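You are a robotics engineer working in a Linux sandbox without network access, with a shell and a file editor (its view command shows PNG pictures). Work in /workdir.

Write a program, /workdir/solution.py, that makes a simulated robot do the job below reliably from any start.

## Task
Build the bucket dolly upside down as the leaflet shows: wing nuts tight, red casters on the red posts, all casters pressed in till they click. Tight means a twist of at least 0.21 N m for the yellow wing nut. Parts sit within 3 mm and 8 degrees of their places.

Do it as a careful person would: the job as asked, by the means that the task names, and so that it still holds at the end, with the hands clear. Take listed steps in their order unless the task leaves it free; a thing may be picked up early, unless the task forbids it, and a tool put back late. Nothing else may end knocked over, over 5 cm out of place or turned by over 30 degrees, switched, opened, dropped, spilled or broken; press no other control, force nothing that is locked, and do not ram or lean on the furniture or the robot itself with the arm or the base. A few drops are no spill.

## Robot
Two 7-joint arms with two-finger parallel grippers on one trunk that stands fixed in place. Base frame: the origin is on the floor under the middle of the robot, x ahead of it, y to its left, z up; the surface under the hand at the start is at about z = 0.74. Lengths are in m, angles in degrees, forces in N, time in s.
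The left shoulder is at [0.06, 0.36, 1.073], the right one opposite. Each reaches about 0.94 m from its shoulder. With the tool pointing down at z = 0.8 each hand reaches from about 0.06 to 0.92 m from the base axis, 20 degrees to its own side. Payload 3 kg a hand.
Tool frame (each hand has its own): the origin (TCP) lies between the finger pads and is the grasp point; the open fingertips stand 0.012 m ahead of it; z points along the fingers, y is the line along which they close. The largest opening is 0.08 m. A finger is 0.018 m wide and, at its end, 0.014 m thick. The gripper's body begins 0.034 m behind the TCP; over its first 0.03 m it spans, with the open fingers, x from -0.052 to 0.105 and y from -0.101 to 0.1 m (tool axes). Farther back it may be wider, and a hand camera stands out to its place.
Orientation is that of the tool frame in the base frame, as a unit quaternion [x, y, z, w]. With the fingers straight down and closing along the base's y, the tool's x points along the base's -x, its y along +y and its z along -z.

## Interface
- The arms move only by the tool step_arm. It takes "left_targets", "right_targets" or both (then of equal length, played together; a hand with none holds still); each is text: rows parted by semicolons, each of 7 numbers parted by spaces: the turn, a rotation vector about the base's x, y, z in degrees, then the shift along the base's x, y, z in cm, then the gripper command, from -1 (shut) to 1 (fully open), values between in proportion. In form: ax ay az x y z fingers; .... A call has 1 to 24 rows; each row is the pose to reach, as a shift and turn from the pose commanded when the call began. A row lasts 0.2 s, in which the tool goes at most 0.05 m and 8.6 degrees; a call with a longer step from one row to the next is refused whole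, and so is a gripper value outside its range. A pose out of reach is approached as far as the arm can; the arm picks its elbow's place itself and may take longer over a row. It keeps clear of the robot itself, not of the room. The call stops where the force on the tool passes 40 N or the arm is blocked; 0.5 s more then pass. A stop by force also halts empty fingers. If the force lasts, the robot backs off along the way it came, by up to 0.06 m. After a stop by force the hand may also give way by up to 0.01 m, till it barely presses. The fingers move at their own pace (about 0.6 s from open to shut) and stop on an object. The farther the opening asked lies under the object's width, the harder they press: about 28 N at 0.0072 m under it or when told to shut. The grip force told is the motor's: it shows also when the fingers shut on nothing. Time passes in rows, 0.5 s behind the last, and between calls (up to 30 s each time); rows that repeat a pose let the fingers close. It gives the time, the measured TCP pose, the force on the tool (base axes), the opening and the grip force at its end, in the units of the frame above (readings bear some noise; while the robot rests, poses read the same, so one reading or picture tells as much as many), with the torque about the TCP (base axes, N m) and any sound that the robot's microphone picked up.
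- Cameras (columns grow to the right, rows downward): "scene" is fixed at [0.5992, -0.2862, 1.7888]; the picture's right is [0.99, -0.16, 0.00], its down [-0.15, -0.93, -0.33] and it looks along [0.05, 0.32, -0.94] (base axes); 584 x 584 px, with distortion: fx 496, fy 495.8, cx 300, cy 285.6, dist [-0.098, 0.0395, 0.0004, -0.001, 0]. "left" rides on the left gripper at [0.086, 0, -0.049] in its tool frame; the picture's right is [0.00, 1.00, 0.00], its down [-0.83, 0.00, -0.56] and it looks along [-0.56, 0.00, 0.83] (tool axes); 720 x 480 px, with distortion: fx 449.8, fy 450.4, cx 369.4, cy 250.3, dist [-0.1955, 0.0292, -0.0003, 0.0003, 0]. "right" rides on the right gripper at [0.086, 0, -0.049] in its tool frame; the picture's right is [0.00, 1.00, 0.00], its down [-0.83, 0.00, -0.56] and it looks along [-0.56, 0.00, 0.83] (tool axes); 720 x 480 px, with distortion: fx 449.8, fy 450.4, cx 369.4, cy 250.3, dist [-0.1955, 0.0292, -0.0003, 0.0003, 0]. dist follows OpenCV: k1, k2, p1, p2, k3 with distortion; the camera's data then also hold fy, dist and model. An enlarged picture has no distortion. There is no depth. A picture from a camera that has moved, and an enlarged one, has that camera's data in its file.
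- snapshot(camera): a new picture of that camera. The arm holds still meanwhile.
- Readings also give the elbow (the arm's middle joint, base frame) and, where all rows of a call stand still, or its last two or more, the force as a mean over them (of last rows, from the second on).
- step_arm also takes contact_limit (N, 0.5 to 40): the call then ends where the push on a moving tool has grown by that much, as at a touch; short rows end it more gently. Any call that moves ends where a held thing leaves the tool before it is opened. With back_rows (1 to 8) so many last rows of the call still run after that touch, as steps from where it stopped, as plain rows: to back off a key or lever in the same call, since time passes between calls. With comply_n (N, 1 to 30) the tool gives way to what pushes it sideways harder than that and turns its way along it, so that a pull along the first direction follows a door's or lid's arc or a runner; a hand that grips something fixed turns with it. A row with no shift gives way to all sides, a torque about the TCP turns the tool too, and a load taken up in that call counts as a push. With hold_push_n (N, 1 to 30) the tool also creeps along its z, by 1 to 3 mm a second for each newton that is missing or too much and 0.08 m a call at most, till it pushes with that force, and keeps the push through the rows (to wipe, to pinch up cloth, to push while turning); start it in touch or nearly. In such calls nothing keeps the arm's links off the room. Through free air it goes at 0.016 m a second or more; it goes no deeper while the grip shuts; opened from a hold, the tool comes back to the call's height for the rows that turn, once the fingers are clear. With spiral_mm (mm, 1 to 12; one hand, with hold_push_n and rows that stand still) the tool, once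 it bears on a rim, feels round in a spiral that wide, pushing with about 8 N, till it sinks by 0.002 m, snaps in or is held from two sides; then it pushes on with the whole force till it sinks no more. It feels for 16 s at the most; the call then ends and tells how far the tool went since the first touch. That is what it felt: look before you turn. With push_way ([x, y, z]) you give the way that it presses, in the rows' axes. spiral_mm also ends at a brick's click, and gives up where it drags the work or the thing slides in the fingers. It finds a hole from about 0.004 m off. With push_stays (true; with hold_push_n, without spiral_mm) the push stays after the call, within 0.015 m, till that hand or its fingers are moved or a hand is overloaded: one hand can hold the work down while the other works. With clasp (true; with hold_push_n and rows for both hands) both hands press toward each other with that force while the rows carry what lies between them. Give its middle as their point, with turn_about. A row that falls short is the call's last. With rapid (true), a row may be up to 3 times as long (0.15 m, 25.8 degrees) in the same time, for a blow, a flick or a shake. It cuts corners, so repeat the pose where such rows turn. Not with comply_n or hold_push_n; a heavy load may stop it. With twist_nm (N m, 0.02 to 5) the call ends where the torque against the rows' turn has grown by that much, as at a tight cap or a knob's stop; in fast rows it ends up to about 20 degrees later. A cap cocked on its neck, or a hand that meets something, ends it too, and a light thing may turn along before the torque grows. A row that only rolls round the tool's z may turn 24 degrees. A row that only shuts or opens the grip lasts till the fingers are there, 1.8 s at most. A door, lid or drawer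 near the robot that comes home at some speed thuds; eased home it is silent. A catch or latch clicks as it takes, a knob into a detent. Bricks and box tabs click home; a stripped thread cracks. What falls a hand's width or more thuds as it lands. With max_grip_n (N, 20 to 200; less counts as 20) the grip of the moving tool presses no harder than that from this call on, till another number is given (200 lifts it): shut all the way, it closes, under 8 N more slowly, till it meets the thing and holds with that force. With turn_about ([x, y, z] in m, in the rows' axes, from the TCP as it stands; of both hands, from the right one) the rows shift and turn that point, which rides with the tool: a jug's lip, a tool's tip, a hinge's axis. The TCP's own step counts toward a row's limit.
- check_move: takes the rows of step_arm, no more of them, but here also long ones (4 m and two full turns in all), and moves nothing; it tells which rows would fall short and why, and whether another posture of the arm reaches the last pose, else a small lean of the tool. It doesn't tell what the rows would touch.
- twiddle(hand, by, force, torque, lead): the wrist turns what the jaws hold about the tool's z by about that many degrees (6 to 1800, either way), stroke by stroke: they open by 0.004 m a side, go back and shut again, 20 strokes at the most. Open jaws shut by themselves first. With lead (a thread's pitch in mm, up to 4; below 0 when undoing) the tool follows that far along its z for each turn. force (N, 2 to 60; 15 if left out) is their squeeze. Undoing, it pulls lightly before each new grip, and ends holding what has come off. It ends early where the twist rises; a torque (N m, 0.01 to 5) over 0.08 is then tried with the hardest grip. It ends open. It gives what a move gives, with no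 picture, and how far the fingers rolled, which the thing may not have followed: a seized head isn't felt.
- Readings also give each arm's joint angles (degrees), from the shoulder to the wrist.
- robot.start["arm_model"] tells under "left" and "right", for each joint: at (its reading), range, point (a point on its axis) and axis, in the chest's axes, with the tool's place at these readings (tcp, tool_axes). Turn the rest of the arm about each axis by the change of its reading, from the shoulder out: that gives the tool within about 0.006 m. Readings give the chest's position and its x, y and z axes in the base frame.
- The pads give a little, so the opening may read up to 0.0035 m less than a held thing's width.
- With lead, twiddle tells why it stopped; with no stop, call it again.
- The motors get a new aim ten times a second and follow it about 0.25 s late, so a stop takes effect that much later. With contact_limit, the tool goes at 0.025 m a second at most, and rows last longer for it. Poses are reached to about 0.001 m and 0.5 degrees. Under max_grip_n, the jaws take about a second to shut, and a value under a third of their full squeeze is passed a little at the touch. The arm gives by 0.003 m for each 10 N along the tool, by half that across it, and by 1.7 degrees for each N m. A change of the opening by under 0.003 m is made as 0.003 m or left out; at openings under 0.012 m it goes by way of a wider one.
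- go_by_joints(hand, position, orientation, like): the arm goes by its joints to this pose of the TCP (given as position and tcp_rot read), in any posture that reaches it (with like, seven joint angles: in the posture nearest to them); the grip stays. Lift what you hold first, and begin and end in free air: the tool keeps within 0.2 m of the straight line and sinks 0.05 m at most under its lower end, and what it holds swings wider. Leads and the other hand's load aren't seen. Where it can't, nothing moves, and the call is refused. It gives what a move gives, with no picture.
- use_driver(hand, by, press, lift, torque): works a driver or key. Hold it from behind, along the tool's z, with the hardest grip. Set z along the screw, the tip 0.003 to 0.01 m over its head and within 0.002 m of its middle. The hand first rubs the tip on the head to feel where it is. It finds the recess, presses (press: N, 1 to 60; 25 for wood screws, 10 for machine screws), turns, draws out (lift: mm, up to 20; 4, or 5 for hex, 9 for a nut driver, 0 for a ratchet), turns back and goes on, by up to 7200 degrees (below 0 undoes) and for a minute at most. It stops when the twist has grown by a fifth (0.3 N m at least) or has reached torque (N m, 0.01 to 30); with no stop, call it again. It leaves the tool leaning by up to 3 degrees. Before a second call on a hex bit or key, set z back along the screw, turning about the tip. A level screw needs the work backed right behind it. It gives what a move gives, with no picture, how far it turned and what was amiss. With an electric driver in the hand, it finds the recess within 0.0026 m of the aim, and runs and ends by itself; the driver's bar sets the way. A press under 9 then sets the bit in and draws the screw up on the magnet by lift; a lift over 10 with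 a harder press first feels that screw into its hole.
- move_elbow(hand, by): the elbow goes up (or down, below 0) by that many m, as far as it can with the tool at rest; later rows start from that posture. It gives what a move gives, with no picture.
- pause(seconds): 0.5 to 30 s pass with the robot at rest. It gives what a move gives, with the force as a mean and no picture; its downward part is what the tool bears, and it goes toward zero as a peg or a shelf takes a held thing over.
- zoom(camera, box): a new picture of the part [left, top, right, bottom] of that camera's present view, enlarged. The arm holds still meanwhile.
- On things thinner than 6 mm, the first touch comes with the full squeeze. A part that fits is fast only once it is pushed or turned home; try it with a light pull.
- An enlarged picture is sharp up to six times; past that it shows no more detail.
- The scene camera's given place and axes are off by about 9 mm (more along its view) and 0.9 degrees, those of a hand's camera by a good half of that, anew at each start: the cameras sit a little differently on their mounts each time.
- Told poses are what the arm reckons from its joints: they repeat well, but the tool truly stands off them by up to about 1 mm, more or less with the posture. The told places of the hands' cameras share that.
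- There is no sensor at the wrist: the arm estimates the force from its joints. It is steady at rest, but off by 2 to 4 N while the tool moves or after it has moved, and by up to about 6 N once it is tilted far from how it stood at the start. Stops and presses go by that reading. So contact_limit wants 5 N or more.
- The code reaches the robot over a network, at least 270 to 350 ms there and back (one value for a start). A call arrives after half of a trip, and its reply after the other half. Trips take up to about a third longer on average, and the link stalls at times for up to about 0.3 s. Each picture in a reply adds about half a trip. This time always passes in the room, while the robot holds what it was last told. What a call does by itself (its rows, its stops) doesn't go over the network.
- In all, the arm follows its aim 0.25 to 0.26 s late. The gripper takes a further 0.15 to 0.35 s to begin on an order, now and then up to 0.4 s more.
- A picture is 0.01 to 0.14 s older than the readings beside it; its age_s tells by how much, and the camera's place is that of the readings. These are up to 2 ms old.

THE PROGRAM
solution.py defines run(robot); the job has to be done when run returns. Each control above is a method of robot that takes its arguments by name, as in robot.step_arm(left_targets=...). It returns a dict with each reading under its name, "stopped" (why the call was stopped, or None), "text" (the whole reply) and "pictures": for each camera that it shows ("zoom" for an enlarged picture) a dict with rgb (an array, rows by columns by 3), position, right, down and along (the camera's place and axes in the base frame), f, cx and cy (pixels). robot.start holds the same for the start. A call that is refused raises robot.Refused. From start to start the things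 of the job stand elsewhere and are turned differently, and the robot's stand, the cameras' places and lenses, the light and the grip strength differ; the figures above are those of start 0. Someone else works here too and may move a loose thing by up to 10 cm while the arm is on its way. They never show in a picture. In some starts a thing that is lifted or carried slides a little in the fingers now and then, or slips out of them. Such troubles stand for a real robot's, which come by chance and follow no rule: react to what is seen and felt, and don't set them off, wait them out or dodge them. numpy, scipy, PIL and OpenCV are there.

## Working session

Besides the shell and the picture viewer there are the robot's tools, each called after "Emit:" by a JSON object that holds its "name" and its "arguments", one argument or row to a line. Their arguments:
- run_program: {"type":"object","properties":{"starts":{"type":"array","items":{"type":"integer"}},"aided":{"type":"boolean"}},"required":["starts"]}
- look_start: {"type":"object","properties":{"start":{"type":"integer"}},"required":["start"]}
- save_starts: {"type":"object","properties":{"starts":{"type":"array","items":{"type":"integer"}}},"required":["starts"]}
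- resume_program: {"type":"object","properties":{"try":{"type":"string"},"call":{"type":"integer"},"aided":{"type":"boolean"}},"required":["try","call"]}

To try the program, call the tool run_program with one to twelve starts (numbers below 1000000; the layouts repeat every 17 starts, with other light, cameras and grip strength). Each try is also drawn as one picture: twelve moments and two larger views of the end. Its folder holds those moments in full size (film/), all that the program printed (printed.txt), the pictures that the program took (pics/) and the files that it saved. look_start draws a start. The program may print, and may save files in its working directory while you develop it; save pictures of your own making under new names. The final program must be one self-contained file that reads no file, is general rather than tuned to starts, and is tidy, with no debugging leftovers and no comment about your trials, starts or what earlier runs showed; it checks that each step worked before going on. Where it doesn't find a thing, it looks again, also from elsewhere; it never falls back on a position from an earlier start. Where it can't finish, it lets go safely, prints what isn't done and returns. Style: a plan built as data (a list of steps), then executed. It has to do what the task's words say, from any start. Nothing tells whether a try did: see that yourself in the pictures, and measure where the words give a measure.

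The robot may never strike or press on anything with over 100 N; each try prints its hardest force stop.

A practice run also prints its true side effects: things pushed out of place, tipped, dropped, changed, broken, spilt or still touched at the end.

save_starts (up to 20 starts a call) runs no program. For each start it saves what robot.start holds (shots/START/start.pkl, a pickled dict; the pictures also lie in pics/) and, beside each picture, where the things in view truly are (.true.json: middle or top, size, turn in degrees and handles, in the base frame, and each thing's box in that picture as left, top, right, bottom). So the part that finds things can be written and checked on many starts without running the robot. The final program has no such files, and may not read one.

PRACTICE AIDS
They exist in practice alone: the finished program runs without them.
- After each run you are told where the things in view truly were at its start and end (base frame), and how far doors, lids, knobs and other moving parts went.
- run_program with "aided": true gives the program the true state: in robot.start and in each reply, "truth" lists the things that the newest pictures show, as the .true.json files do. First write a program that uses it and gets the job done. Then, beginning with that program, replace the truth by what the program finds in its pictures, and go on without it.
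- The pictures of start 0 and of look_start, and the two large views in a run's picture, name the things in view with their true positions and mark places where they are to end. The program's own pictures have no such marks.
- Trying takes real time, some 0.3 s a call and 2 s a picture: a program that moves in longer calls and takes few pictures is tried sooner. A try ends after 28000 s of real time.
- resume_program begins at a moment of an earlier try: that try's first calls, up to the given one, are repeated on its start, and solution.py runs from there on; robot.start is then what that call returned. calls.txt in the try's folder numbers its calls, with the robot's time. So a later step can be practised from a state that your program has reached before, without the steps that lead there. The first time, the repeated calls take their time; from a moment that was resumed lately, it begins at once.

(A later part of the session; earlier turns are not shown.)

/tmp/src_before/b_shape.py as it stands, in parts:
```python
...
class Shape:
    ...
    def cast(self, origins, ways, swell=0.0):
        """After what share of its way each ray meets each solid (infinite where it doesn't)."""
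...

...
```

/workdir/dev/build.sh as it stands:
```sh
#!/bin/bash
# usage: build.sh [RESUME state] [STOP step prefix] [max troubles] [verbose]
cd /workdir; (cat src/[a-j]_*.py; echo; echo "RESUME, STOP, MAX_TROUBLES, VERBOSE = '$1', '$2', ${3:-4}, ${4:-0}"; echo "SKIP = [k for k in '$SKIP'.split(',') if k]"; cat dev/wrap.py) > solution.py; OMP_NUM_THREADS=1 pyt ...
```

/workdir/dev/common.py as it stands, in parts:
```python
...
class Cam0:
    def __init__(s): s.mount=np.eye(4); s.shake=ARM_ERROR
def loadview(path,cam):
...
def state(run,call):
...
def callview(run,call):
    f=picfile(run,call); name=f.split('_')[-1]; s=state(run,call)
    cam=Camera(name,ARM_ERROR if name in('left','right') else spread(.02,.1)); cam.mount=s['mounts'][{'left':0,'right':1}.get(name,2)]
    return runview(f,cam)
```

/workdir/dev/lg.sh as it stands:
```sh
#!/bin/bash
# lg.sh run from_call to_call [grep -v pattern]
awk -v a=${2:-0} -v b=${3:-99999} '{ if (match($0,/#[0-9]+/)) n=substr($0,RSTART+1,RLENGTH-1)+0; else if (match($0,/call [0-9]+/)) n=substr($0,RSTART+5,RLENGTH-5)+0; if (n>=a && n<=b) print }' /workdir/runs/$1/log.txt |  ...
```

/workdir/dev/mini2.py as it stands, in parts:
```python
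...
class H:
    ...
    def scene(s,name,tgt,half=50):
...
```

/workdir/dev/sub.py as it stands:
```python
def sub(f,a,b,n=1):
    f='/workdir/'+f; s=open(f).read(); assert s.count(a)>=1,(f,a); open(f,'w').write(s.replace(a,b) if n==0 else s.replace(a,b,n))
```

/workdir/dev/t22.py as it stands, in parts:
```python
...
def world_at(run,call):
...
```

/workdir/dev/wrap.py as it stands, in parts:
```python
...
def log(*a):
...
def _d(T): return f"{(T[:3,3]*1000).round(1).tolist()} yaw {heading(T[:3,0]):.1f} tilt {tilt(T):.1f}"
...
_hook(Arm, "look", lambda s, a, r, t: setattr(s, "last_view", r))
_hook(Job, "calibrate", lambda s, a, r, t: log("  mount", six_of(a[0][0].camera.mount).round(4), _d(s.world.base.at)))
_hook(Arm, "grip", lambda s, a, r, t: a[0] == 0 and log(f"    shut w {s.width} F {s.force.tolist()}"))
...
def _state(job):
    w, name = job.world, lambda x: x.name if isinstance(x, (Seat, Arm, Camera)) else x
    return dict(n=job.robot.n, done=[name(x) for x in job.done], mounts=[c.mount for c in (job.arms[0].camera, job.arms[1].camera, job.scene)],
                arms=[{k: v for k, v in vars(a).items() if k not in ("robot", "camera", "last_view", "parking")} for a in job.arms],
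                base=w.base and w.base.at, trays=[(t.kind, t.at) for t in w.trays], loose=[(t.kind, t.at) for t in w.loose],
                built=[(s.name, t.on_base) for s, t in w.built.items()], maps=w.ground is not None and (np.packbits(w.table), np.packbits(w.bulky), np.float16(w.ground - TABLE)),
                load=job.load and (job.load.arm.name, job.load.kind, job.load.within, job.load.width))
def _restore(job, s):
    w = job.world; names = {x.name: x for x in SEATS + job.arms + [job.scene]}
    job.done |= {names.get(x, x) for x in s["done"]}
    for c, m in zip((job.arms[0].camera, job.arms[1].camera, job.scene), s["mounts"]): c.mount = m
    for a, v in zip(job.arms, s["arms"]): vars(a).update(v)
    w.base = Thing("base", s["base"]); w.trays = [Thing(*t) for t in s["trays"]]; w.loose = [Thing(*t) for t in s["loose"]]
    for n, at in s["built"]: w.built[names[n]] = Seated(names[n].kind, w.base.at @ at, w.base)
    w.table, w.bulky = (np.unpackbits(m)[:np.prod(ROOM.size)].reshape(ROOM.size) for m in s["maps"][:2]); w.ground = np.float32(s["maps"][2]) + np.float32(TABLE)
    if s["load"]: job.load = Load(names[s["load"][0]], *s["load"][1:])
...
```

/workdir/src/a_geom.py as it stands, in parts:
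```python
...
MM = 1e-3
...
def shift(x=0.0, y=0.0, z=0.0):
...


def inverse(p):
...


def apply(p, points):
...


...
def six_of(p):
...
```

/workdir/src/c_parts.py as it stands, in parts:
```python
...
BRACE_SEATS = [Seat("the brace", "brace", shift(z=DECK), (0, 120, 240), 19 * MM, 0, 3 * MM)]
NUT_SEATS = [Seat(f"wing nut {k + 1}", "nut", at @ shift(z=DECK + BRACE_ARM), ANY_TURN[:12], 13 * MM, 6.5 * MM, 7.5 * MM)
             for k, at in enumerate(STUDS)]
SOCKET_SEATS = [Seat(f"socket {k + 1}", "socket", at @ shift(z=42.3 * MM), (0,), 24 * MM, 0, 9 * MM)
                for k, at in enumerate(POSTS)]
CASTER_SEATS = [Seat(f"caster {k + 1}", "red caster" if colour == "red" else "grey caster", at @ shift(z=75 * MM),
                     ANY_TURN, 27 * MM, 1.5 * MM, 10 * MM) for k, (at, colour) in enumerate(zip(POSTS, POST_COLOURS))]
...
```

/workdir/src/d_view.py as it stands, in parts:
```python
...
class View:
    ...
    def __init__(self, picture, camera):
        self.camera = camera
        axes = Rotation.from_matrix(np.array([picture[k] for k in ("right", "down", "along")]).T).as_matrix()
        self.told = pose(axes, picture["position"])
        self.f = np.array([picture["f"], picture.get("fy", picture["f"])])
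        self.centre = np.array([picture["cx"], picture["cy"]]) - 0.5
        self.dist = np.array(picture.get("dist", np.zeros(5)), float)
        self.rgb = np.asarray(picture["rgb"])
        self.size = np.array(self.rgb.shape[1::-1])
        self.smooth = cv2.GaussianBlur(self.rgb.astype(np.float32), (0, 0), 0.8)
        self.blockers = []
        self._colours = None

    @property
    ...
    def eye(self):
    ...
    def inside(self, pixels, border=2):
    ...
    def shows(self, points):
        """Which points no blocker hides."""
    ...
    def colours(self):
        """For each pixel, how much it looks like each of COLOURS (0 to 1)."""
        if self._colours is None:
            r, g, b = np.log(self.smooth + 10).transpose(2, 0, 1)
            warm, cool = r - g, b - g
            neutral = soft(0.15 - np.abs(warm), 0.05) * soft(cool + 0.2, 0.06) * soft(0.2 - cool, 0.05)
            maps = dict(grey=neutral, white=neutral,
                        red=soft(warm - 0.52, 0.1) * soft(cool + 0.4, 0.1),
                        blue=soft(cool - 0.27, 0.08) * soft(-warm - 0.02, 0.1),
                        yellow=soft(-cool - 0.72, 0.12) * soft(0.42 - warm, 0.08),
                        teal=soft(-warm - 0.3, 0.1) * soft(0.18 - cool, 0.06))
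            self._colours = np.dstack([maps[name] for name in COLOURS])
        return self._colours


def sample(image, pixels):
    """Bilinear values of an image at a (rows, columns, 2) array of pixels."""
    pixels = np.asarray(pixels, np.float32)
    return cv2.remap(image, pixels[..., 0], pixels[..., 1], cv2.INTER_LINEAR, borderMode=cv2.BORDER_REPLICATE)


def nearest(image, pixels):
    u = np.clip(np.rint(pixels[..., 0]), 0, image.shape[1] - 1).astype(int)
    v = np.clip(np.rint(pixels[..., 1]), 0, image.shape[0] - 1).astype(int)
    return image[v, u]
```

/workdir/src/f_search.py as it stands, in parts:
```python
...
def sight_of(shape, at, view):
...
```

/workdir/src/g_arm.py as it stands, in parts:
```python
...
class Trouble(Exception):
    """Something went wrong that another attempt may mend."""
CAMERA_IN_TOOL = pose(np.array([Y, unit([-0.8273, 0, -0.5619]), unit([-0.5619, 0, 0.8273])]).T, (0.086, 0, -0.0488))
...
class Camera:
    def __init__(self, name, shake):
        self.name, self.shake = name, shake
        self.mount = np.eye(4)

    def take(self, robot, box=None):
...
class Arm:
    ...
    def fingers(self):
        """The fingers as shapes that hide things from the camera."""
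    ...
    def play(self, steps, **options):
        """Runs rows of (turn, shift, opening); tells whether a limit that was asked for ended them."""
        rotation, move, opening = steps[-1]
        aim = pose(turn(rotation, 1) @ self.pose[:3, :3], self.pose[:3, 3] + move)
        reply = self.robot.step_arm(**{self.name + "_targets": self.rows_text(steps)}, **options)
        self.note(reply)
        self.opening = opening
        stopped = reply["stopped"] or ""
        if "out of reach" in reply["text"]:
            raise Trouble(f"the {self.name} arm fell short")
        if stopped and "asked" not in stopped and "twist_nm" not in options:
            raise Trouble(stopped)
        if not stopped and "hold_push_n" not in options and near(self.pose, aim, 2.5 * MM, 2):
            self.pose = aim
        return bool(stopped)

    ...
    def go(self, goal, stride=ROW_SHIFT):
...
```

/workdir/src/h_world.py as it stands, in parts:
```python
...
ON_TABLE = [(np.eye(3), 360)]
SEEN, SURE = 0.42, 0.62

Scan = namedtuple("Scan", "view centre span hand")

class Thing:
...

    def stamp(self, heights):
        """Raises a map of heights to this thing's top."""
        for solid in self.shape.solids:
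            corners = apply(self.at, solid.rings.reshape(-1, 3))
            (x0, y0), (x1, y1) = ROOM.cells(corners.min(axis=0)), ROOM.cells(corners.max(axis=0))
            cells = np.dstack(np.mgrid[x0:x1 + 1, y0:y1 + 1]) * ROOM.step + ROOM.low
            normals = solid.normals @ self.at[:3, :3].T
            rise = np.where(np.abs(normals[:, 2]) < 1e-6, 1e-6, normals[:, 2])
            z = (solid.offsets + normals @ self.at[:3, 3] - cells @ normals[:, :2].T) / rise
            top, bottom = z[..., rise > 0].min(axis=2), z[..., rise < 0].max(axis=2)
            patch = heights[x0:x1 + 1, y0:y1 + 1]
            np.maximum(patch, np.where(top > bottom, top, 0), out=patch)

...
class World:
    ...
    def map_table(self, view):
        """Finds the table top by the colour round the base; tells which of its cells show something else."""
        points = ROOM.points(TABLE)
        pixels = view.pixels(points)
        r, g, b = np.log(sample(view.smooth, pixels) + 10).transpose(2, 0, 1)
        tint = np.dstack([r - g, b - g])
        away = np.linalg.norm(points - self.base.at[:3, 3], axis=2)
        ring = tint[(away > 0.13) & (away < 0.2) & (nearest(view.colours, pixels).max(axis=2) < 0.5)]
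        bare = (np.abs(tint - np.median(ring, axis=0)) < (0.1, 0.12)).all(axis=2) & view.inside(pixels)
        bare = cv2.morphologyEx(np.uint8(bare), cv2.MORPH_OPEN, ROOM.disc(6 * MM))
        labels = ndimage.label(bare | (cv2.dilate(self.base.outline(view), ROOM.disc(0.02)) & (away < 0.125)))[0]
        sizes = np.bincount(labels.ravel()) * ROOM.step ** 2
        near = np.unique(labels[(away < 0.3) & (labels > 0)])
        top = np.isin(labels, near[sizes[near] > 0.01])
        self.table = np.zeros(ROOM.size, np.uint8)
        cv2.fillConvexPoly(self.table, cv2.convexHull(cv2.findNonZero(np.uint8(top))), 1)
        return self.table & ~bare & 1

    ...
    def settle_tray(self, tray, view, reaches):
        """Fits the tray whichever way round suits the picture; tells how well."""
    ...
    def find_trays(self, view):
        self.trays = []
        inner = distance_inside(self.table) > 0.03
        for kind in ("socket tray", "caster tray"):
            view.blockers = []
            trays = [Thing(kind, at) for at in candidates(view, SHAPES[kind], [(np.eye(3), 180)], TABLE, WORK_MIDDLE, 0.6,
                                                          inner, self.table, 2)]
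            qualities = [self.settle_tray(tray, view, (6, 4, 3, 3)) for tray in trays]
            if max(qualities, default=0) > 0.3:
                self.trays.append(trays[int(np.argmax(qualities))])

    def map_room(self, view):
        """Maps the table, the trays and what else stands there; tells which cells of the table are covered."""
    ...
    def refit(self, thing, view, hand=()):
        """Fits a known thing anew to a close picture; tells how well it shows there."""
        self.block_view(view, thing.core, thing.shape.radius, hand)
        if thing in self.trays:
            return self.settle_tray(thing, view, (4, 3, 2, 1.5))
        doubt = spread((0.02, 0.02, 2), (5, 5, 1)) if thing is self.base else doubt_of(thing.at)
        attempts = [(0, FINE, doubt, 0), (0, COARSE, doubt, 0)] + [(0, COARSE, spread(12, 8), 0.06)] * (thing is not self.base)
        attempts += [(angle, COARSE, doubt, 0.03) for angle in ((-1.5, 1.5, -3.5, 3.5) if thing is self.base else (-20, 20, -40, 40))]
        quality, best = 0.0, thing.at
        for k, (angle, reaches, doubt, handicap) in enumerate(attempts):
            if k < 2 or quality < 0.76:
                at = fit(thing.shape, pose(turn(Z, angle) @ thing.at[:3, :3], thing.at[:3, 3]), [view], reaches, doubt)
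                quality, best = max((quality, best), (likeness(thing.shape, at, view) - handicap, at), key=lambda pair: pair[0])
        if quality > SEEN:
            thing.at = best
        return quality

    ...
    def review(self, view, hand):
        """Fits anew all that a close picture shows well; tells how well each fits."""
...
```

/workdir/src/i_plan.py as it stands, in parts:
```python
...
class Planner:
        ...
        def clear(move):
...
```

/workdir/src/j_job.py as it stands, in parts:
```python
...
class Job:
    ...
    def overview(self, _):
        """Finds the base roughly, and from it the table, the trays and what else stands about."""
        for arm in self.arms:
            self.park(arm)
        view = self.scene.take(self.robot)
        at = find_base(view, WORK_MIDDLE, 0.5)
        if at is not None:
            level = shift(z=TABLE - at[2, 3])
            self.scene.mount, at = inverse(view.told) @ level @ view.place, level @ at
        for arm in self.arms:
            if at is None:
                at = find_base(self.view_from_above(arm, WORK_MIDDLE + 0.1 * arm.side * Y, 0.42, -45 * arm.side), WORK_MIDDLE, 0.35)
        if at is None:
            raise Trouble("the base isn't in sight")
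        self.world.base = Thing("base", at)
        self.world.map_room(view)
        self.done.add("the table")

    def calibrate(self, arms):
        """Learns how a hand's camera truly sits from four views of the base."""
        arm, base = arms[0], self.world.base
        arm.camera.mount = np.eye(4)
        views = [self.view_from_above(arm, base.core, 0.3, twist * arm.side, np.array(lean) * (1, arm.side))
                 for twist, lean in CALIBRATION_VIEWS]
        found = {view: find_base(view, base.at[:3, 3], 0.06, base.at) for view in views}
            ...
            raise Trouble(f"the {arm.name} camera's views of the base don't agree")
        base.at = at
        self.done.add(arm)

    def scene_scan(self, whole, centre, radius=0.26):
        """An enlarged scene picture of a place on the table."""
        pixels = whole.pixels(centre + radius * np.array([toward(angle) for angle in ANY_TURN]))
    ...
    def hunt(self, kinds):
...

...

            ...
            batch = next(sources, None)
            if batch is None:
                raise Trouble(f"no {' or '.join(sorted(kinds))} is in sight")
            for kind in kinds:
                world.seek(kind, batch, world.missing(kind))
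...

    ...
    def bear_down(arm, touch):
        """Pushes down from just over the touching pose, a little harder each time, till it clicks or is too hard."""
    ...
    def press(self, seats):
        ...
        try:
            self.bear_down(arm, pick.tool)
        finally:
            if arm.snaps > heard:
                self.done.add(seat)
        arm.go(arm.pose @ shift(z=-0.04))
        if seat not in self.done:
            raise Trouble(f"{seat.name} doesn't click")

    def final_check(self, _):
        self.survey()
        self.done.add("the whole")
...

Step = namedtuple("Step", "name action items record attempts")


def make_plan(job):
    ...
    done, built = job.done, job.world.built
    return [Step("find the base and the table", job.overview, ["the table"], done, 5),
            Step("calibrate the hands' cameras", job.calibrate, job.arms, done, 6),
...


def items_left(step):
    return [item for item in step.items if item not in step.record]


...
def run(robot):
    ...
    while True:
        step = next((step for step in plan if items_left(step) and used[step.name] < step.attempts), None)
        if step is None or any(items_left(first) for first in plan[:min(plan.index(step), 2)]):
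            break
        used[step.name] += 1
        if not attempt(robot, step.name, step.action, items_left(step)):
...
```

```bash
cd /workdir/dev; cat > e12.py <<'EOF'
from sub import sub
sub('src/d_view.py','''        self.blockers = []
        self._colours = None
''','''        r, g, b = np.log(self.smooth + 10).transpose(2, 0, 1)
        self.tint = np.dstack([r - g, b - g])
        self.blockers = []
        self._colours = None
''')
sub('src/d_view.py','''            r, g, b = np.log(self.smooth + 10).transpose(2, 0, 1)
            warm, cool = r - g, b - g
''','''            warm, cool = (self.tint - np.float32(self.camera.cast)).transpose(2, 0, 1)
''')
sub('src/d_view.py','''        return self._colours

''','''        return self._colours

    def balance(self, points, own_tint, trust):
        """Learns the camera's colour cast from points whose own tint is known."""
        pixels = self.pixels(points)
        pixels = pixels[self.inside(pixels) & self.shows(points)]
        if len(pixels) > 7:
            miss = np.median(nearest(self.tint, pixels), axis=0) - own_tint - self.camera.cast
            self.camera.cast = self.camera.cast + trust * miss.clip(-0.2, 0.2)
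            self._colours = None

''')
sub('src/g_arm.py','''        self.mount = np.eye(4)
''','''        self.mount, self.cast = np.eye(4), np.zeros(2)
''')
sub('src/h_world.py','''SEEN, SURE = 0.42, 0.62
''','''SEEN, SURE = 0.42, 0.62
TINTS = {"base": (-0.32, 0.47), "socket tray": (-0.02, -0.01)}
''')
sub('src/h_world.py','''    def stamp(self, heights):''','''    def balance(self, view, trust):
        """Lets a thing of known tint teach the camera its colour cast."""
        if self.kind in TINTS:
            view.balance(apply(self.at, sight_of(self.shape, self.at, view).face), TINTS[self.kind], trust)

    def stamp(self, heights):''')
sub('src/h_world.py','''        r, g, b = np.log(sample(view.smooth, pixels) + 10).transpose(2, 0, 1)
        tint = np.dstack([r - g, b - g])
''','''        tint = sample(view.tint, pixels)
''')
sub('src/h_world.py','''                self.trays.append(trays[int(np.argmax(qualities))])
''','''                self.trays.append(trays[int(np.argmax(qualities))])
                self.trays[-1].balance(view, 1.0)
''')
sub('src/h_world.py','''        if thing in self.trays:
            return self.settle_tray(thing, view, (4, 3, 2, 1.5))
''','''        if thing in self.trays:
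            quality = self.settle_tray(thing, view, (4, 3, 2, 1.5))
            thing.balance(view, 0.5 * (quality > SEEN))
            return quality
''')
sub('src/j_job.py','''            self.scene.mount, at = inverse(view.told) @ level @ view.place, level @ at
''','''            self.scene.mount, at = inverse(view.told) @ level @ view.place, level @ at
            Thing("base", at).balance(view, 0.5)
''')
sub('src/j_job.py','''        base.at = at
        self.done.add(arm)
''','''        base.at = at
        for view in views:
            base.balance(view, 0.4)
        self.done.add(arm)
''')
sub('dev/wrap.py','''job.arms[1].camera, job.scene)],
''','''job.arms[1].camera, job.scene)],
                casts=[c.cast for c in (job.arms[0].camera, job.arms[1].camera, job.scene)],
''')
sub('dev/wrap.py','''    for a, v in zip(job.arms, s["arms"])''','''    for c, m in zip((job.arms[0].camera, job.arms[1].camera, job.scene), s.get("casts", [])): c.cast = m
    for a, v in zip(job.arms, s["arms"])''')
sub('dev/wrap.py','''six_of(a[0][0].camera.mount).round(4), _d(s.world.base.at)))''','''six_of(a[0][0].camera.mount).round(4), _d(s.world.base.at), "cast", a[0][0].camera.cast.round(2), s.scene.cast.round(2)))''')
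sub('dev/common.py','''[{'left':0,'right':1}.get(name,2)]
''','''[{'left':0,'right':1}.get(name,2)]; cam.cast=s.get('casts',np.zeros((3,2)))[{'left':0,'right':1}.get(name,2)]
''')
sub('dev/common.py','s.mount=np.eye(4); s.shake','s.cast=np.zeros(2); s.mount=np.eye(4); s.shake')
EOF
python e12.py; cat > t30.py <<'EOF'
from t22 import *
for run in ('024_start104','020_start5','024_start116','021_start12'):
    L=open(f'/workdir/runs/{run}/log.txt').read(); calls=[int(m) for m in re.findall(r'#(\d+) (?:snapshot|zoom)',L)]
    first=min([int(os.path.basename(f)[:-3]) for f in glob.glob(f'/workdir/runs/{run}/st/*.gz') if int(os.path.basename(f)[:-3])>26])
    W=world_at(run,first); s=state(run,first); cams={}
    for call in calls[:9]:
        v=callview(run,call); n=v.camera.name; c=cams.setdefault(n,v.camera); c.mount=s['mounts'][{'left':0,'right':1}.get(n,2)]; v.camera=c
        W.base.balance(v,.4 if n!='scene' else .5)
        if n=='scene': print(c.cast,end=' '); W.trays[0].balance(v,1)
    print(run,{n:c.cast.round(2) for n,c in cams.items()})
    if run=='024_start104':
      for call in (57,66,75):
        v=callview(run,call); v.camera.cast=cams['left'].cast; W=world_at(run,call-1); t=[x for x in W.loose if x.kind=='brace'][0]; arm=Arm(Fake,'left'); arm.pose=v.told@inverse(CAMERA_IN_TOOL); arm.width=.045
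        R=W.review(v,arm.fingers()); print({k.kind:round(q,2) for k,q in R.items()},v.camera.cast)
EOF
OMP_NUM_THREADS=1 python t30.py
```

```text
[-0.0558  0.0478] 024_start104 {'scene': array([-0.09,  0.05]), 'left': array([-0.21,  0.14]), 'right': array([-0.01,  0.03])}
{'base': np.float64(0.61), 'socket tray': np.float64(0.83), 'brace': np.float64(0.91), 'socket': np.float64(0.91), 'nut': np.float64(0.9)} [-0.1931  0.1295]
{'socket tray': np.float64(0.9), 'nut': np.float64(0.94), 'brace': np.float64(0.91)} [-0.1916  0.1307]
{'socket tray': np.float64(0.83), 'socket': np.float64(0.9), 'nut': np.float64(0.92), 'brace': np.float64(0.93)} [-0.1919  0.13  ]
[ 0.0518 -0.0605] 020_start5 {'scene': array([-0.02, -0.01]), 'left': array([-0.06,  0.03]), 'right': array([-0.02, -0.01])}
[ 0.0498 -0.0499] 024_start116 {'scene': array([ 0.04, -0.08]), 'left': array([ 0.04, -0.04]), 'right': array([-0., -0.])}
[-0.0293  0.0411] 021_start12 {'scene': array([-0.04,  0.07]), 'left': array([-0.04,  0.05]), 'right': array([-0.05,  0.08])}
```

```bash
cd /workdir; for r in 024_start115 024_start116 024_start110 023_start109 023_start102; do echo "#### $r"; grep -n "TROUBLE" runs/$r/log.txt | cut -c1-200; done; grep -n -B12 -A6 "it sank" runs/024_start116/log.txt | grep -v "snapshot" | cut -c1-330 | head -60
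```

```text
#### 024_start115
242:  TROUBLE stopped in row 3 (left hand): it sank and bears again, or is held from two sides; the commanded pose is now the measured one
394:  TROUBLE the red caster doesn't go into its place
474:  TROUBLE stopped in row 1 (right hand): the force on the tool passed its limit at 40 N (the readings are from after the stop); the commanded pose is now the measured one
#### 024_start116
246:  TROUBLE stopped in row 3 (left hand): it sank and bears again, or is held from two sides; the commanded pose is now the measured one
277:  TROUBLE stopped in row 3 (left hand): it sank and bears again, or is held from two sides; the commanded pose is now the measured one
525:  TROUBLE stopped in row 1 (right hand): the force on the tool passed its limit at 40 N (the readings are from after the stop); the commanded pose is now the measured one
#### 024_start110
#### 023_start109
68:  TROUBLE the looks don't settle on a place for the red caster
441:  TROUBLE stopped in row 4 (right hand): the held thing left the tool; the commanded pose is now the measured one
#### 023_start102
48:  TROUBLE the red caster isn't in the fingers as meant
503:  TROUBLE stopped in row 1 (right hand): the force on the tool passed its limit at 40 N (the readings are from after the stop); the commanded pose is now the measured one
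524:  TROUBLE caster 4 doesn't click
545:  TROUBLE stopped in row 1 (right hand): the force on the tool passed its limit at 40 N (the readings are from after the stop); the commanded pose is now the measured one
566:  TROUBLE caster 4 doesn't click
586:  TROUBLE caster 4 doesn't click
606:  TROUBLE caster 4 doesn't click
627:  TROUBLE caster 4 doesn't click
648:  TROUBLE caster 4 doesn't click
670:  TROUBLE caster 4 doesn't click
693:  TROUBLE caster 4 doesn't click
232-  seen socket q 0.86 [736.5, 264.2, 739.5] yaw 1.3 tilt 0.1  hand yaw 45.0
233-  pick socket c0.3 w26/35 l (0.737,0.264,0.774) lean 0@148 tw 99 bend 40 sl 117 part [736.5, 264.2, 739.5] yaw 1.3 tilt 0.1 [0s]
234-    #250 step l 7 {'contact_limit': 8.0}   p [0.7366, 0.2641, 0.7745] yaw 46.4 F [-0.7, -0.6, 0.4] Tz 0.09 w 0.035
235-    shut w 0.0245 F [-0.7, -0.4, 0.6]
236-  grasped w 0.0245 f 36.2 joints [-13.0, 51.0, 24.0, 92.0, -28.0, 43.0, 71.0]
237-  place socket 3 c1.2 l (0.604,-0.059,0.817) lean 0@-147 tw 124 bend 43 sl 118 t0 [0s]
239-  held q 0.98 turn [-0.1, -0.2, -0.2] shift [2.3, 0.2, -2.6]  joints [11.0, 44.0, 32.0, 93.0, -29.0, 51.0, 96.0]
240-  review base:0.75 socket:0.86 | base [706.6, -146.4, 739.4] yaw -93.9 tilt 0.0 [2s]
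241-  place socket 3 c0.3 l (0.605,-0.058,0.814) lean 0@-117 tw 123 bend 43 sl 118 t0 [0s]
242-    #257 step l 5 {'contact_limit': 8.0} stopped in row 2 (left hand): the force on the tool changed by as much as was asked; the commanded pose now li  p [0.6054, -0.0587, 0.8402] yaw 40.9 F [-0.3, 1.1, -0.6] Tz 0.06 w 0.0245
243-    #258 step l 5 {'contact_limit': 8.0} stopped in row 2 (left hand): the force on the tool changed by as much as was asked; the commanded pose now li  p [0.6055, -0.059, 0.8402] yaw 40.9 F [-1.2, 0.0, -1.1] Tz -0.02 w 0.0245
244:    #259 step l 3 {'hold_push_n': 8, 'spiral_mm': 4, 'push_way': [0, 0, -1]} stopped in row 3 (left hand): it sank and bears again, or is held from two sides; the commanded pose is now th  p [0.6041, -0.0576, 0.8179] yaw 41.0 F [0.6, 0.2, 0.5] Tz -0.02 w 0.0245
245-      TEXT time_s: 697.3 | left_position: [0.6041, -0.0576, 0.8179] | left_tcp_rot: [-0.35, 0.937, 0.0, -0.002] | left_ft_force: [0.6, 0.2, 0.5] | left_mean force: [-1.08, 0.0, 4.49] | left_ft_torque: [-0.26, 0.17, -0.02] | left_width: 0.0245 | left_gripper_force: 35.5 | left_joint angles: [12.4, 47.9, 29.6, 92.7, -29.6, 47.
246:  TROUBLE stopped in row 3 (left hand): it sank and bears again, or is held from two sides; the commanded pose is now the measured one
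247-== get clear [call 259, t 697, real 1634, cpu 120]
248-    shut w 0.0245 F [0.5, 0.6, 0.5]
249-== drop the sockets into the posts [call 261, t 700, real 1644, cpu 120]
250-  place socket 3 c0.6 l (0.603,-0.062,0.814) lean 0@130 tw 4 bend 43 sl 116 t0 [0s]
252-  held q 0.99 turn [-0.2, -1.2, -0.0] shift [-0.5, 0.1, -0.1]  joints [-1.0, 54.0, 50.0, 91.0, -46.0, 58.0, -16.0]
--
263-  review socket t:0.65 socket:0.93 socket:0.89 socket:0.87 | base [706.6, -146.5, 739.5] yaw -94.3 tilt 0.0 [1s]
264-  seen socket q 0.93 [796.6, 262.8, 739.5] yaw -1.8 tilt 0.2  hand yaw -75.4
265-  pick socket c0.1 w26/35 l (0.797,0.263,0.775) lean 0@-140 tw -24 bend 49 sl 57 part [796.6, 262.8, 739.5] yaw -1.8 tilt 0.2 [0s]
266-    #274 step l 7 {'contact_limit': 8.0}   p [0.7968, 0.2636, 0.7772] yaw -76.4 F [0.7, 1.0, 0.3] Tz 0.12 w 0.0346
267-    shut w 0.0251 F [0.6, 1.0, 0.3]
268-  grasped w 0.0251 f 36.1 joints [-20.0, 67.0, 41.0, 71.0, -46.0, 58.0, -49.0]
269-  place socket 4 c1.1 l (0.592,-0.217,0.817) lean 0@-156 tw 13 bend 61 sl 21 t0 [0s]
271-  held q 0.98 turn [0.0, -0.3, -0.0] shift [0.4, 0.0, 0.3]  joints [26.0, 69.0, 45.0, 53.0, -44.0, 72.0, -18.0]
272-  review base:0.80 caster t:0.54 red cast:0.41 | base [706.7, -146.0, 739.6] yaw -94.2 tilt 0.0 [1s]
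273-    #281 step l 6 {'contact_limit': 8.0} stopped in row 3 (left hand): the force on the tool changed by as much as was asked; the commanded pose now li  p [0.5924, -0.2182, 0.8424] yaw -79.1 F [-0.4, 0.0, 1.1] Tz 0.13 w 0.0251
274-    #282 step l 5 {'contact_limit': 8.0} stopped in row 3 (left hand): the force on the tool changed by as much as was asked; the commanded pose now li  p [0.5925, -0.2182, 0.8421] yaw -79.1 F [0.3, 1.4, 0.9] Tz 0.03 w 0.0251
275:    #283 step l 3 {'hold_push_n': 8, 'spiral_mm': 4, 'push_way': [0, 0, -1]} stopped in row 3 (left hand): it sank and bears again, or is held from two sides; the commanded pose is now th  p [0.5917, -0.2186, 0.8194] yaw -79.4 F [-0.7, 0.9, 2.4] Tz -0.03 w 0.0251
276-      TEXT time_s: 748.3 | left_position: [0.5917, -0.2186, 0.8194] | left_tcp_rot: [0.639, 0.769, 0.003, 0.0] | left_ft_force: [-0.7, 0.9, 2.4] | left_mean force: [-0.32, 1.28, 5.16] | left_ft_torque: [-0.08, -0.01, -0.03] | left_width: 0.0251 | left_gripper_force: 35.9 | left_joint angles: [27.2, 72.3, 42.2, 51.6, -43.7, 6
277:  TROUBLE stopped in row 3 (left hand): it sank and bears again, or is held from two sides; the commanded pose is now the measured one
278-== get clear [call 283, t 748, real 1762, cpu 128]
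279-    shut w 0.0251 F [-0.5, 0.1, 1.3]
280-== drop the sockets into the posts [call 285, t 751, real 1770, cpu 128]
281-  place socket 4 c0.6 l (0.592,-0.218,0.817) lean 0@65 tw -17 bend 62 sl 20 t0 [0s]
283-  held q 0.92 turn [-0.1, 0.1, -0.0] shift [0.1, 0.1, -0.0]  joints [26.0, 69.0, 45.0, 53.0, -44.0, 72.0, -47.0]
```

```bash
cd /workdir; cat runs/*/log.txt | grep -o "stopped in row [0-9]* ([a-z]* hand): [^;]*\|stopped[^;]\{0,100\}" | sed 's/stopped in row [0-9]* ([a-z]* hand): //; s/ p \[.*//; s/[0-9.]\+/N/g' | cut -c1-75| sort | uniq -c | sort -rn | head -20; W=260 dev/lg.sh 024_start115 395 425 | head -50; grep -n -B14 -A3 "passed its limit" runs/024_start115/log.txt | grep -v snapshot | cut -c1-250 | head -30
```

```text
     44 the force on the tool changed by as much as was asked
     40 the torque grew by the amount asked
     18 stopped
     14 the force on the tool passed its limit at N N (the readings are from after 
      6 it sank and bears again, or is held from two sides
      4 the held thing left the tool
      2 the force on the tool changed by as much as was asked (hand on the other ar
      2 the arm was blocked (forearm on something outside)
  review base:0.71 socket t:0.72 grey cas:0.90 | base [696.8, -23.2, 740.2] yaw 80.8 tilt 0.0 [2s]
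  seen grey caster q 0.90 [563.2, -1.7, 816.4] yaw -172.1 tilt 0.3  hand yaw 97.7
  sits caster 1 True [-0.0, 0.3, 1.2] yaw 107.0 tilt 0.3
== stand the casters in the sockets, red on red [call 395, t 927, real 2112, cpu 181]
  pick red caster c13.7 w50/56 r (0.684,-0.376,0.764) lean 6@94 tw -6 bend 33 sl 170 part [645.2, -373.8, 756.0] yaw 68.3 tilt 92.7 [15s]
  review base:0.79 caster t:0.78 red cast:0.86 | base [697.0, -22.2, 740.0] yaw 81.3 tilt 0.0 [1s]
  seen red caster q 0.86 [645.5, -373.6, 756.1] yaw 68.3 tilt 92.5  hand yaw 38.2
  pick red caster c12.1 w50/56 r (0.684,-0.376,0.764) lean 7@91 tw -6 bend 32 sl 171 part [645.5, -373.6, 756.1] yaw 68.3 tilt 92.5 [2s]
    #399 step r 7 {cl: 8.0}   p [0.6844, -0.3756, 0.7634] yaw 38.2 F [-0.2, -1.4, 0.4] Tz 0.01 w 0.0561
    shut w 0.0487 F [0.1, -1.4, 0.8]
  grasped w 0.0487 f 30.6 joints [-15.0, 42.0, 13.0, 108.0, -4.0, 31.0, -41.0]
  place a free spot c11.0 r (0.703,-0.381,0.764) lean 1@-75 tw -120 bend 33 sl 156 t91 [3s]
  held q 0.88 turn [-0.3, 0.3, -0.1] shift [0.6, -0.1, -0.3]  joints [-30.0, 47.0, 30.0, 103.0, -36.0, 40.0, -145.0]
  review  | base [697.0, -22.2, 740.0] yaw 81.3 tilt 0.0 [0s]
    #405 step r 1 {cl: 6}   p [0.7024, -0.3816, 0.7649] yaw 165.2 F [1.2, -1.9, -0.2] Tz 0.0 w 0.0487
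  review caster t:0.85 red cast:0.88 | base [697.0, -22.2, 740.0] yaw 81.3 tilt 0.0 [1s]
  seen red caster q 0.88 [726.2, -414.5, 755.2] yaw -164.8 tilt 89.9  hand yaw 165.2
== stand the casters in the sockets, red on red [call 408, t 976, real 2201, cpu 205]
  pick red caster c6.7 w50/59 r (0.704,-0.380,0.758) lean 40@-75 tw -4 bend 45 sl 148 part [726.2, -414.5, 755.2] yaw -164.8 tilt 89.9 [0s]
  review caster t:0.92 red cast:0.90 | base [697.0, -22.2, 740.0] yaw 81.3 tilt 0.0 [1s]
  seen red caster q 0.90 [726.7, -414.5, 755.0] yaw -164.8 tilt 89.6  hand yaw 105.1
  pick red caster c6.1 w50/59 r (0.704,-0.381,0.758) lean 40@-75 tw -5 bend 45 sl 147 part [726.7, -414.5, 755.0] yaw -164.8 tilt 89.6 [0s]
    #412 step r 7 {cl: 8.0}   p [0.7037, -0.3806, 0.7583] yaw 105.3 F [1.3, -2.1, -2.5] Tz -0.12 w 0.0588
    shut w 0.0493 F [1.4, -2.2, -2.3]
  grasped w 0.0493 f 30.7 joints [2.0, 46.0, 4.0, 101.0, -65.0, 47.0, -48.0]
  place caster 4 c5.0 r (0.804,0.042,0.854) lean 50@66 tw -50 bend 31 sl 43 t0 [0s]
  held q 0.89 turn [-3.1, 0.2, 3.8] shift [2.8, 2.9, 2.3]  joints [-4.0, 65.0, 45.0, 75.0, 4.0, 17.0, -62.0]
  review socket t:0.74 | base [697.0, -22.2, 740.0] yaw 81.3 tilt 0.0 [1s]
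  pin True [697.0, -23.9, 739.8] yaw 81.3 tilt 0.0
  place caster 4 c3.4 r (0.803,0.041,0.856) lean 50@62 tw -55 bend 27 sl 48 t0 [0s]
    #419 step r 6 {cl: 8.0}   p [0.803, 0.0406, 0.8576] yaw 68.8 F [-0.3, -0.9, -0.7] Tz 0.02 w 0.0489
  review socket t:0.72 red cast:0.89 | base [697.0, -23.9, 739.8] yaw 81.3 tilt 0.0 [1s]
  seen red caster q 0.89 [816.7, 38.1, 816.3] yaw 156.7 tilt 0.1  hand yaw 68.8
  sits caster 4 True [-0.0, 0.2, 1.5] yaw 75.4 tilt 0.1
== press caster 1 in till it clicks [call 422, t 1005, real 2264, cpu 210]
  pick grey caster c1.4 w0/0 r (0.550,-0.005,0.889) lean 0@0 tw 6 bend 41 sl 202 part [563.3, -3.6, 815.9] yaw -171.7 tilt 0.3 [0s]
  review base:0.77 socket t:0.60 | base [697.0, -22.7, 739.9] yaw 80.9 tilt 0.0 [2s]
  seen grey caster q 0.81 [563.4, -1.5, 816.1] yaw -172.8 tilt 0.1  hand yaw 74.9
  pick grey caster c0.0 w0/0 r (0.550,-0.003,0.889) lean 0@0 tw 6 bend 41 sl 200 part [563.4, -1.5, 816.1] yaw -172.8 tilt 0.1 [0s]
459-  place caster 4 c3.4 r (0.803,0.041,0.856) lean 50@62 tw -55 bend 27 sl 48 t0 [0s]
460-    #419 step r 6 {'contact_limit': 8.0}   p [0.803, 0.0406, 0.8576] yaw 68.8 F [-0.3, -0.9, -0.7] Tz 0.02 w 0.0489
462-  review socket t:0.72 red cast:0.89 | base [697.0, -23.9, 739.8] yaw 81.3 tilt 0.0 [1s]
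463-  seen red caster q 0.89 [816.7, 38.1, 816.3] yaw 156.7 tilt 0.1  hand yaw 68.8
464-  sits caster 4 True [-0.0, 0.2, 1.5] yaw 75.4 tilt 0.1
465-== press caster 1 in till it clicks [call 422, t 1005, real 2264, cpu 210]
466-  pick grey caster c1.4 w0/0 r (0.550,-0.005,0.889) lean 0@0 tw 6 bend 41 sl 202 part [563.3, -3.6, 815.9] yaw -171.7 tilt 0.3 [0s]
468-  review base:0.77 socket t:0.60 | base [697.0, -22.7, 739.9] yaw 80.9 tilt 0.0 [2s]
469-  seen grey caster q 0.81 [563.4, -1.5, 816.1] yaw -172.8 tilt 0.1  hand yaw 74.9
470-  pick grey caster c0.0 w0/0 r (0.550,-0.003,0.889) lean 0@0 tw 6 bend 41 sl 200 part [563.4, -1.5, 816.1] yaw -172.8 tilt 0.1 [0s]
471-    #427 step r 6 {}   p [0.5507, -0.0031, 0.8889] yaw 74.9 F [-1.5, -4.6, 14.6] Tz -0.15 w 0.0
472-    #428 step r 1 {}   p [0.5507, -0.0029, 0.8888] yaw 74.8 F [-2.7, -5.4, 18.6] Tz -0.18 w 0.0
473:    #429 step r 1 {} stopped in row 1 (right hand): the force on the tool passed its limit at 40 N (the readings are from after the snap p [0.5506, -0.003, 0.888] yaw 74.8 F [1.4, -2.6, 0.7] Tz -0.11 w 0.0
474:  TROUBLE stopped in row 1 (right hand): the force on the tool passed its limit at 40 N (the readings are from after the stop); the commanded pose is now the measured one
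475-== get clear [call 429, t 1018, real 2292, cpu 212]
476-    shut w 0.0 F [1.4, -2.4, -0.5]
477-== find the parts [call 431, t 1021, real 2299, cpu 213]
```

```bash
cd /workdir; sed -n 378,422p runs/024_start115/log.txt | grep -v snapshot | sed "s/; the commanded pose is now the measured one//" | cut -c1-250; sed -n 50,75p runs/023_start109/log.txt | grep -v snapshot | cut -c1-200
```

```text
  held q 0.89 turn [-0.8, -22.9, 0.1] shift [-10.9, 0.3, 6.4]  joints [9.0, 53.0, 13.0, 64.0, -12.0, 64.0, -73.0]
  review base:0.71 | base [696.5, -23.0, 739.9] yaw 80.8 tilt 0.0 [2s]
  pin True [696.9, -23.6, 739.8] yaw 80.8 tilt 0.0
  place caster 3 c2.0 r (0.792,-0.121,0.862) lean 23@-82 tw -20 bend 73 sl 18 t0 [0s]
  held q 0.89 turn [0.0, 21.5, -0.3] shift [12.2, 0.1, 7.8]  joints [21.0, 59.0, 4.0, 51.0, -26.0, 78.0, -65.0]
  review base:0.78 caster t:0.75 | base [696.7, -22.8, 739.7] yaw 80.9 tilt 0.0 [1s]
  pin False [696.7, -22.8, 739.7] yaw 80.9 tilt 0.0
  place caster 3 c1.4 r (0.789,-0.124,0.865) lean 2@-82 tw -2 bend 61 sl 40 t0 [0s]
  held q 0.84 turn [0.2, 0.4, -0.3] shift [0.0, 0.0, 1.0]  joints [13.0, 51.0, 9.0, 65.0, -9.0, 65.0, -44.0]
  review base:0.73 socket t:0.33 | base [696.6, -23.0, 739.7] yaw 80.9 tilt 0.0 [2s]
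  pin True [696.7, -23.3, 739.4] yaw 80.9 tilt 0.0
    #371 step r 6 {'contact_limit': 8.0} stopped in row 3 (right hand): the force on the tool changed by as much as was asked; the commanded pose now l  p [0.789, -0.1246, 0.893] yaw 65.5 F [1.9, 0.1, -0.4] Tz -0.03 w 0.0273
    #372 step r 6 {'contact_limit': 8.0} stopped in row 3 (right hand): the force on the tool changed by as much as was asked; the commanded pose now l  p [0.7891, -0.1248, 0.8926] yaw 65.5 F [1.9, 0.1, -1.6] Tz -0.01 w 0.0273
  TROUBLE the red caster doesn't go into its place
== get clear [call 372, t 878, real 1998, cpu 164]
    shut w 0.0273 F [2.0, 0.3, -1.6]
== stand the casters in the sockets, red on red [call 374, t 880, real 2007, cpu 164]
  place caster 3 c1.4 r (0.786,-0.123,0.866) lean 1@-109 tw 28 bend 61 sl 41 t0 [0s]
  held q 0.82 turn [0.1, -0.2, 0.1] shift [-0.2, -0.1, 0.2]  joints [16.0, 51.0, 4.0, 65.0, -4.0, 65.0, -16.0]
  review base:0.76 socket t:0.69 | base [696.7, -22.8, 739.7] yaw 80.9 tilt 0.0 [1s]
  pin True [696.3, -22.9, 739.6] yaw 80.9 tilt 0.0
    #379 step r 6 {'contact_limit': 8.0}   p [0.7856, -0.1227, 0.8686] yaw 35.3 F [0.0, -1.5, 0.6] Tz -0.04 w 0.0273
  review base:0.75 socket t:0.66 red cast:0.82 | base [696.7, -22.9, 739.9] yaw 81.0 tilt 0.0 [2s]
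  seen red caster q 0.82 [791.8, -118.3, 816.3] yaw -144.7 tilt 0.0  hand yaw 35.3
  sits caster 3 True [0.0, 0.4, 1.4] yaw 134.3 tilt 0.0
== stand the casters in the sockets, red on red [call 382, t 893, real 2042, cpu 168]
  pick grey caster c9.7 w50/59 r (0.759,-0.369,0.762) lean 33@-101 tw -7 bend 63 sl 62 part [764.7, -408.4, 754.6] yaw 170.0 tilt 83.5 [6s]
  review caster t:0.85 red cast:0.85 grey cas:0.86 | base [696.7, -22.9, 739.9] yaw 81.0 tilt 0.0 [1s]
  seen grey caster q 0.86 [763.3, -406.7, 755.2] yaw 169.9 tilt 83.2  hand yaw 80.3
  pick grey caster c8.3 w50/59 r (0.757,-0.367,0.763) lean 33@-103 tw -8 bend 64 sl 61 part [763.3, -406.7, 755.2] yaw 169.9 tilt 83.2 [0s]
    #386 step r 7 {'contact_limit': 8.0}   p [0.7579, -0.3675, 0.7629] yaw 80.5 F [0.6, 0.5, -1.1] Tz -0.12 w 0.0592
    shut w 0.0493 F [2.5, 0.0, -0.1]
  grasped w 0.0493 f 30.7 joints [10.0, 59.0, -5.0, 74.0, -31.0, 63.0, -55.0]
  place caster 1 c6.3 r (0.551,-0.006,0.854) lean 50@96 tw -90 bend 46 sl 220 t0 [0s]
  held q 0.88 turn [-1.3, -0.5, 2.0] shift [0.9, 1.2, 2.5]  joints [-20.0, 33.0, 51.0, 124.0, 53.0, 28.0, -120.0]
  review base:0.83 socket t:0.74 | base [696.4, -23.6, 740.3] yaw 81.1 tilt 0.0 [1s]
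  pin True [696.7, -23.5, 740.0] yaw 81.1 tilt 0.0
  place caster 1 c4.7 r (0.550,-0.008,0.856) lean 50@94 tw -93 bend 45 sl 224 t0 [0s]
  held q 0.87 turn [-2.3, -0.4, -0.1] shift [-1.1, 0.1, 0.5]  joints [10.0, 34.0, -22.0, 123.0, -84.0, 5.0, 33.0]
  review  | base [688.5, -4.3, 739.3] yaw 89.7 tilt 0.0 [0s]
  place a free spot c7.4 r (0.634,-0.439,0.764) lean 30@-58 tw 78 bend 23 sl 227 t91 [0s]
  held q 0.90 turn [-0.2, -0.1, 0.0] shift [-0.1, 0.1, 0.1]  joints [8.0, 32.0, -17.0, 124.0, -65.0, 17.0, 28.0]
  review  | base [688.5, -4.3, 739.3] yaw 89.7 tilt 0.0 [0s]
  place a free spot c8.0 r (0.625,-0.434,0.764) lean 30@-43 tw 71 bend 15 sl 243 t92 [0s]
  held q 0.89 turn [-0.1, 0.0, 0.0] shift [-0.0, 0.1, 0.0]  joints [10.0, 32.0, -22.0, 125.0, -81.0, 6.0, 29.0]
  review  | base [688.5, -4.3, 739.3] yaw 89.7 tilt 0.0 [0s]
  place a free spot c7.4 r (0.634,-0.439,0.764) lean 30@-58 tw 78 bend 23 sl 227 t91 [0s]
  held q 0.91 turn [-0.0, -0.0, 0.0] shift [-0.0, 0.0, 0.0]  joints [9.0, 32.0, -17.0, 124.0, -65.0, 16.0, 28.0]
  review  | base [688.5, -4.3, 739.3] yaw 89.7 tilt 0.0 [0s]
  place a free spot c8.0 r (0.625,-0.434,0.764) lean 30@-43 tw 70 bend 15 sl 243 t92 [0s]
  held q 0.89 turn [-0.0, -0.0, -0.0] shift [-0.0, 0.0, 0.0]  joints [10.0, 32.0, -22.0, 125.0, -81.0, 6.0, 28.0]
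  review  | base [688.5, -4.3, 739.3] yaw 89.7 tilt 0.0 [0s]
  TROUBLE the looks don't settle on a place for the red caster
== get clear [call 55, t 170, real 348, cpu 59]
== bring far parts nearer [call 57, t 175, real 353, cpu 60]
  place a free spot c8.3 r (0.655,-0.446,0.764) lean 30@-178 tw 131 bend 74 sl 87 t92 [3s]
  held q 0.87 turn [-0.3, 0.2, 0.2] shift [-0.1, -0.1, 0.1]  joints [1.0, 49.0, -10.0, 85.0, 2.0, 77.0, 81.0]
  review  | base [688.5, -4.3, 739.3] yaw 89.7 tilt 0.0 [0s]
  place a free spot c9.5 r (0.749,-0.445,0.764) lean 30@-118 tw 90 bend 66 sl 56 t92 [0s]
```

```bash
cd /workdir/dev; cat > e13.py <<'EOF'
from sub import sub
sub('src/g_arm.py','''        if stopped and "asked" not in stopped and "twist_nm" not in options:
''','''        if stopped and not any(words in stopped for words in ("asked", "it sank")) and "twist_nm" not in options:
''')
sub('src/j_job.py','''        try:
            self.bear_down(arm, pick.tool)
        finally:
            if arm.snaps > heard:
                self.done.add(seat)
        arm.go(arm.pose @ shift(z=-0.04))
        if seat not in self.done:
            raise Trouble(f"{seat.name} doesn't click")
''','''        try:
            self.bear_down(arm, pick.tool)
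        except Trouble:
            if arm.snaps == heard:
                raise
        if arm.snaps == heard:
            raise Trouble(f"{seat.name} doesn't click")
        self.done.add(seat)
        arm.go(shift(z=8 * MM) @ pick.tool @ shift(z=-0.04), 0.015)
''')
sub('src/j_job.py','''            if batch is None:
                raise''','''            if batch is None:
                world.phantoms.clear()
                raise''')
sub('src/j_job.py','''Step = namedtuple("Step", "name action items record attempts")
''','''Step = namedtuple("Step", "name action items record attempts optional", defaults=[False])
''')
s=open('/workdir/src/j_job.py').read()
a=s.index('    return [Step("find the base and the table"'); b=s.index('def items_left')
s=s[:a]+'''    return [Step("find the base and the table", job.overview, ["the table"], done, 6),
            Step("calibrate the hands' cameras", job.calibrate, job.arms, done, 8),
            Step("find the parts", job.survey, ["the parts"], done, 60),
            Step("bring far parts nearer", job.gather, ["the far parts"], done, 7, optional=True),
            Step("draw the base within reach", job.draw_near, ["the base's place"], done, 6, optional=True),
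            Step("bring the other far parts nearer", job.gather, ["the other far parts"], done, 5, optional=True),
            Step("lay the brace over the studs", job.fill, BRACE_SEATS, built, 14),
            Step("set the wing nuts on the studs", job.fill, NUT_SEATS, built, 26),
            *(Step(f"tighten {seat.name}", job.tighten, [seat], done, 7) for seat in NUT_SEATS),
            Step("drop the sockets into the posts", job.fill, SOCKET_SEATS, built, 32),
            Step("stand the casters in the sockets, red on red", job.fill, CASTER_SEATS, built, 44),
            *(Step(f"press {seat.name} in till it clicks", job.press, [seat], done, 4, optional=True) for seat in CASTER_SEATS),
            Step("look the dolly over", job.final_check, ["the whole"], done, 2, optional=True)]


'''+s[b:]
open('/workdir/src/j_job.py','w').write(s)
sub('src/j_job.py','''        step = next((step for step in plan if items_left(step) and used[step.name] < step.attempts), None)
        if step is None or any(items_left(first) for first in plan[:min(plan.index(step), 2)]):
            break
''','''        step = next((step for step in plan if items_left(step) and (used[step.name] < step.attempts or not step.optional)), None)
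        if step is None or used[step.name] == step.attempts:
            break
''')
EOF
python e13.py; grep -h "TEXT" ../runs/024_start116/log.txt | head -1 | wc -c; grep -h -o "spiral[^|]*" ../runs/024_start116/printed.txt | head; cd ..; dev/build.sh '' '' 14
```

```text
540
built
```

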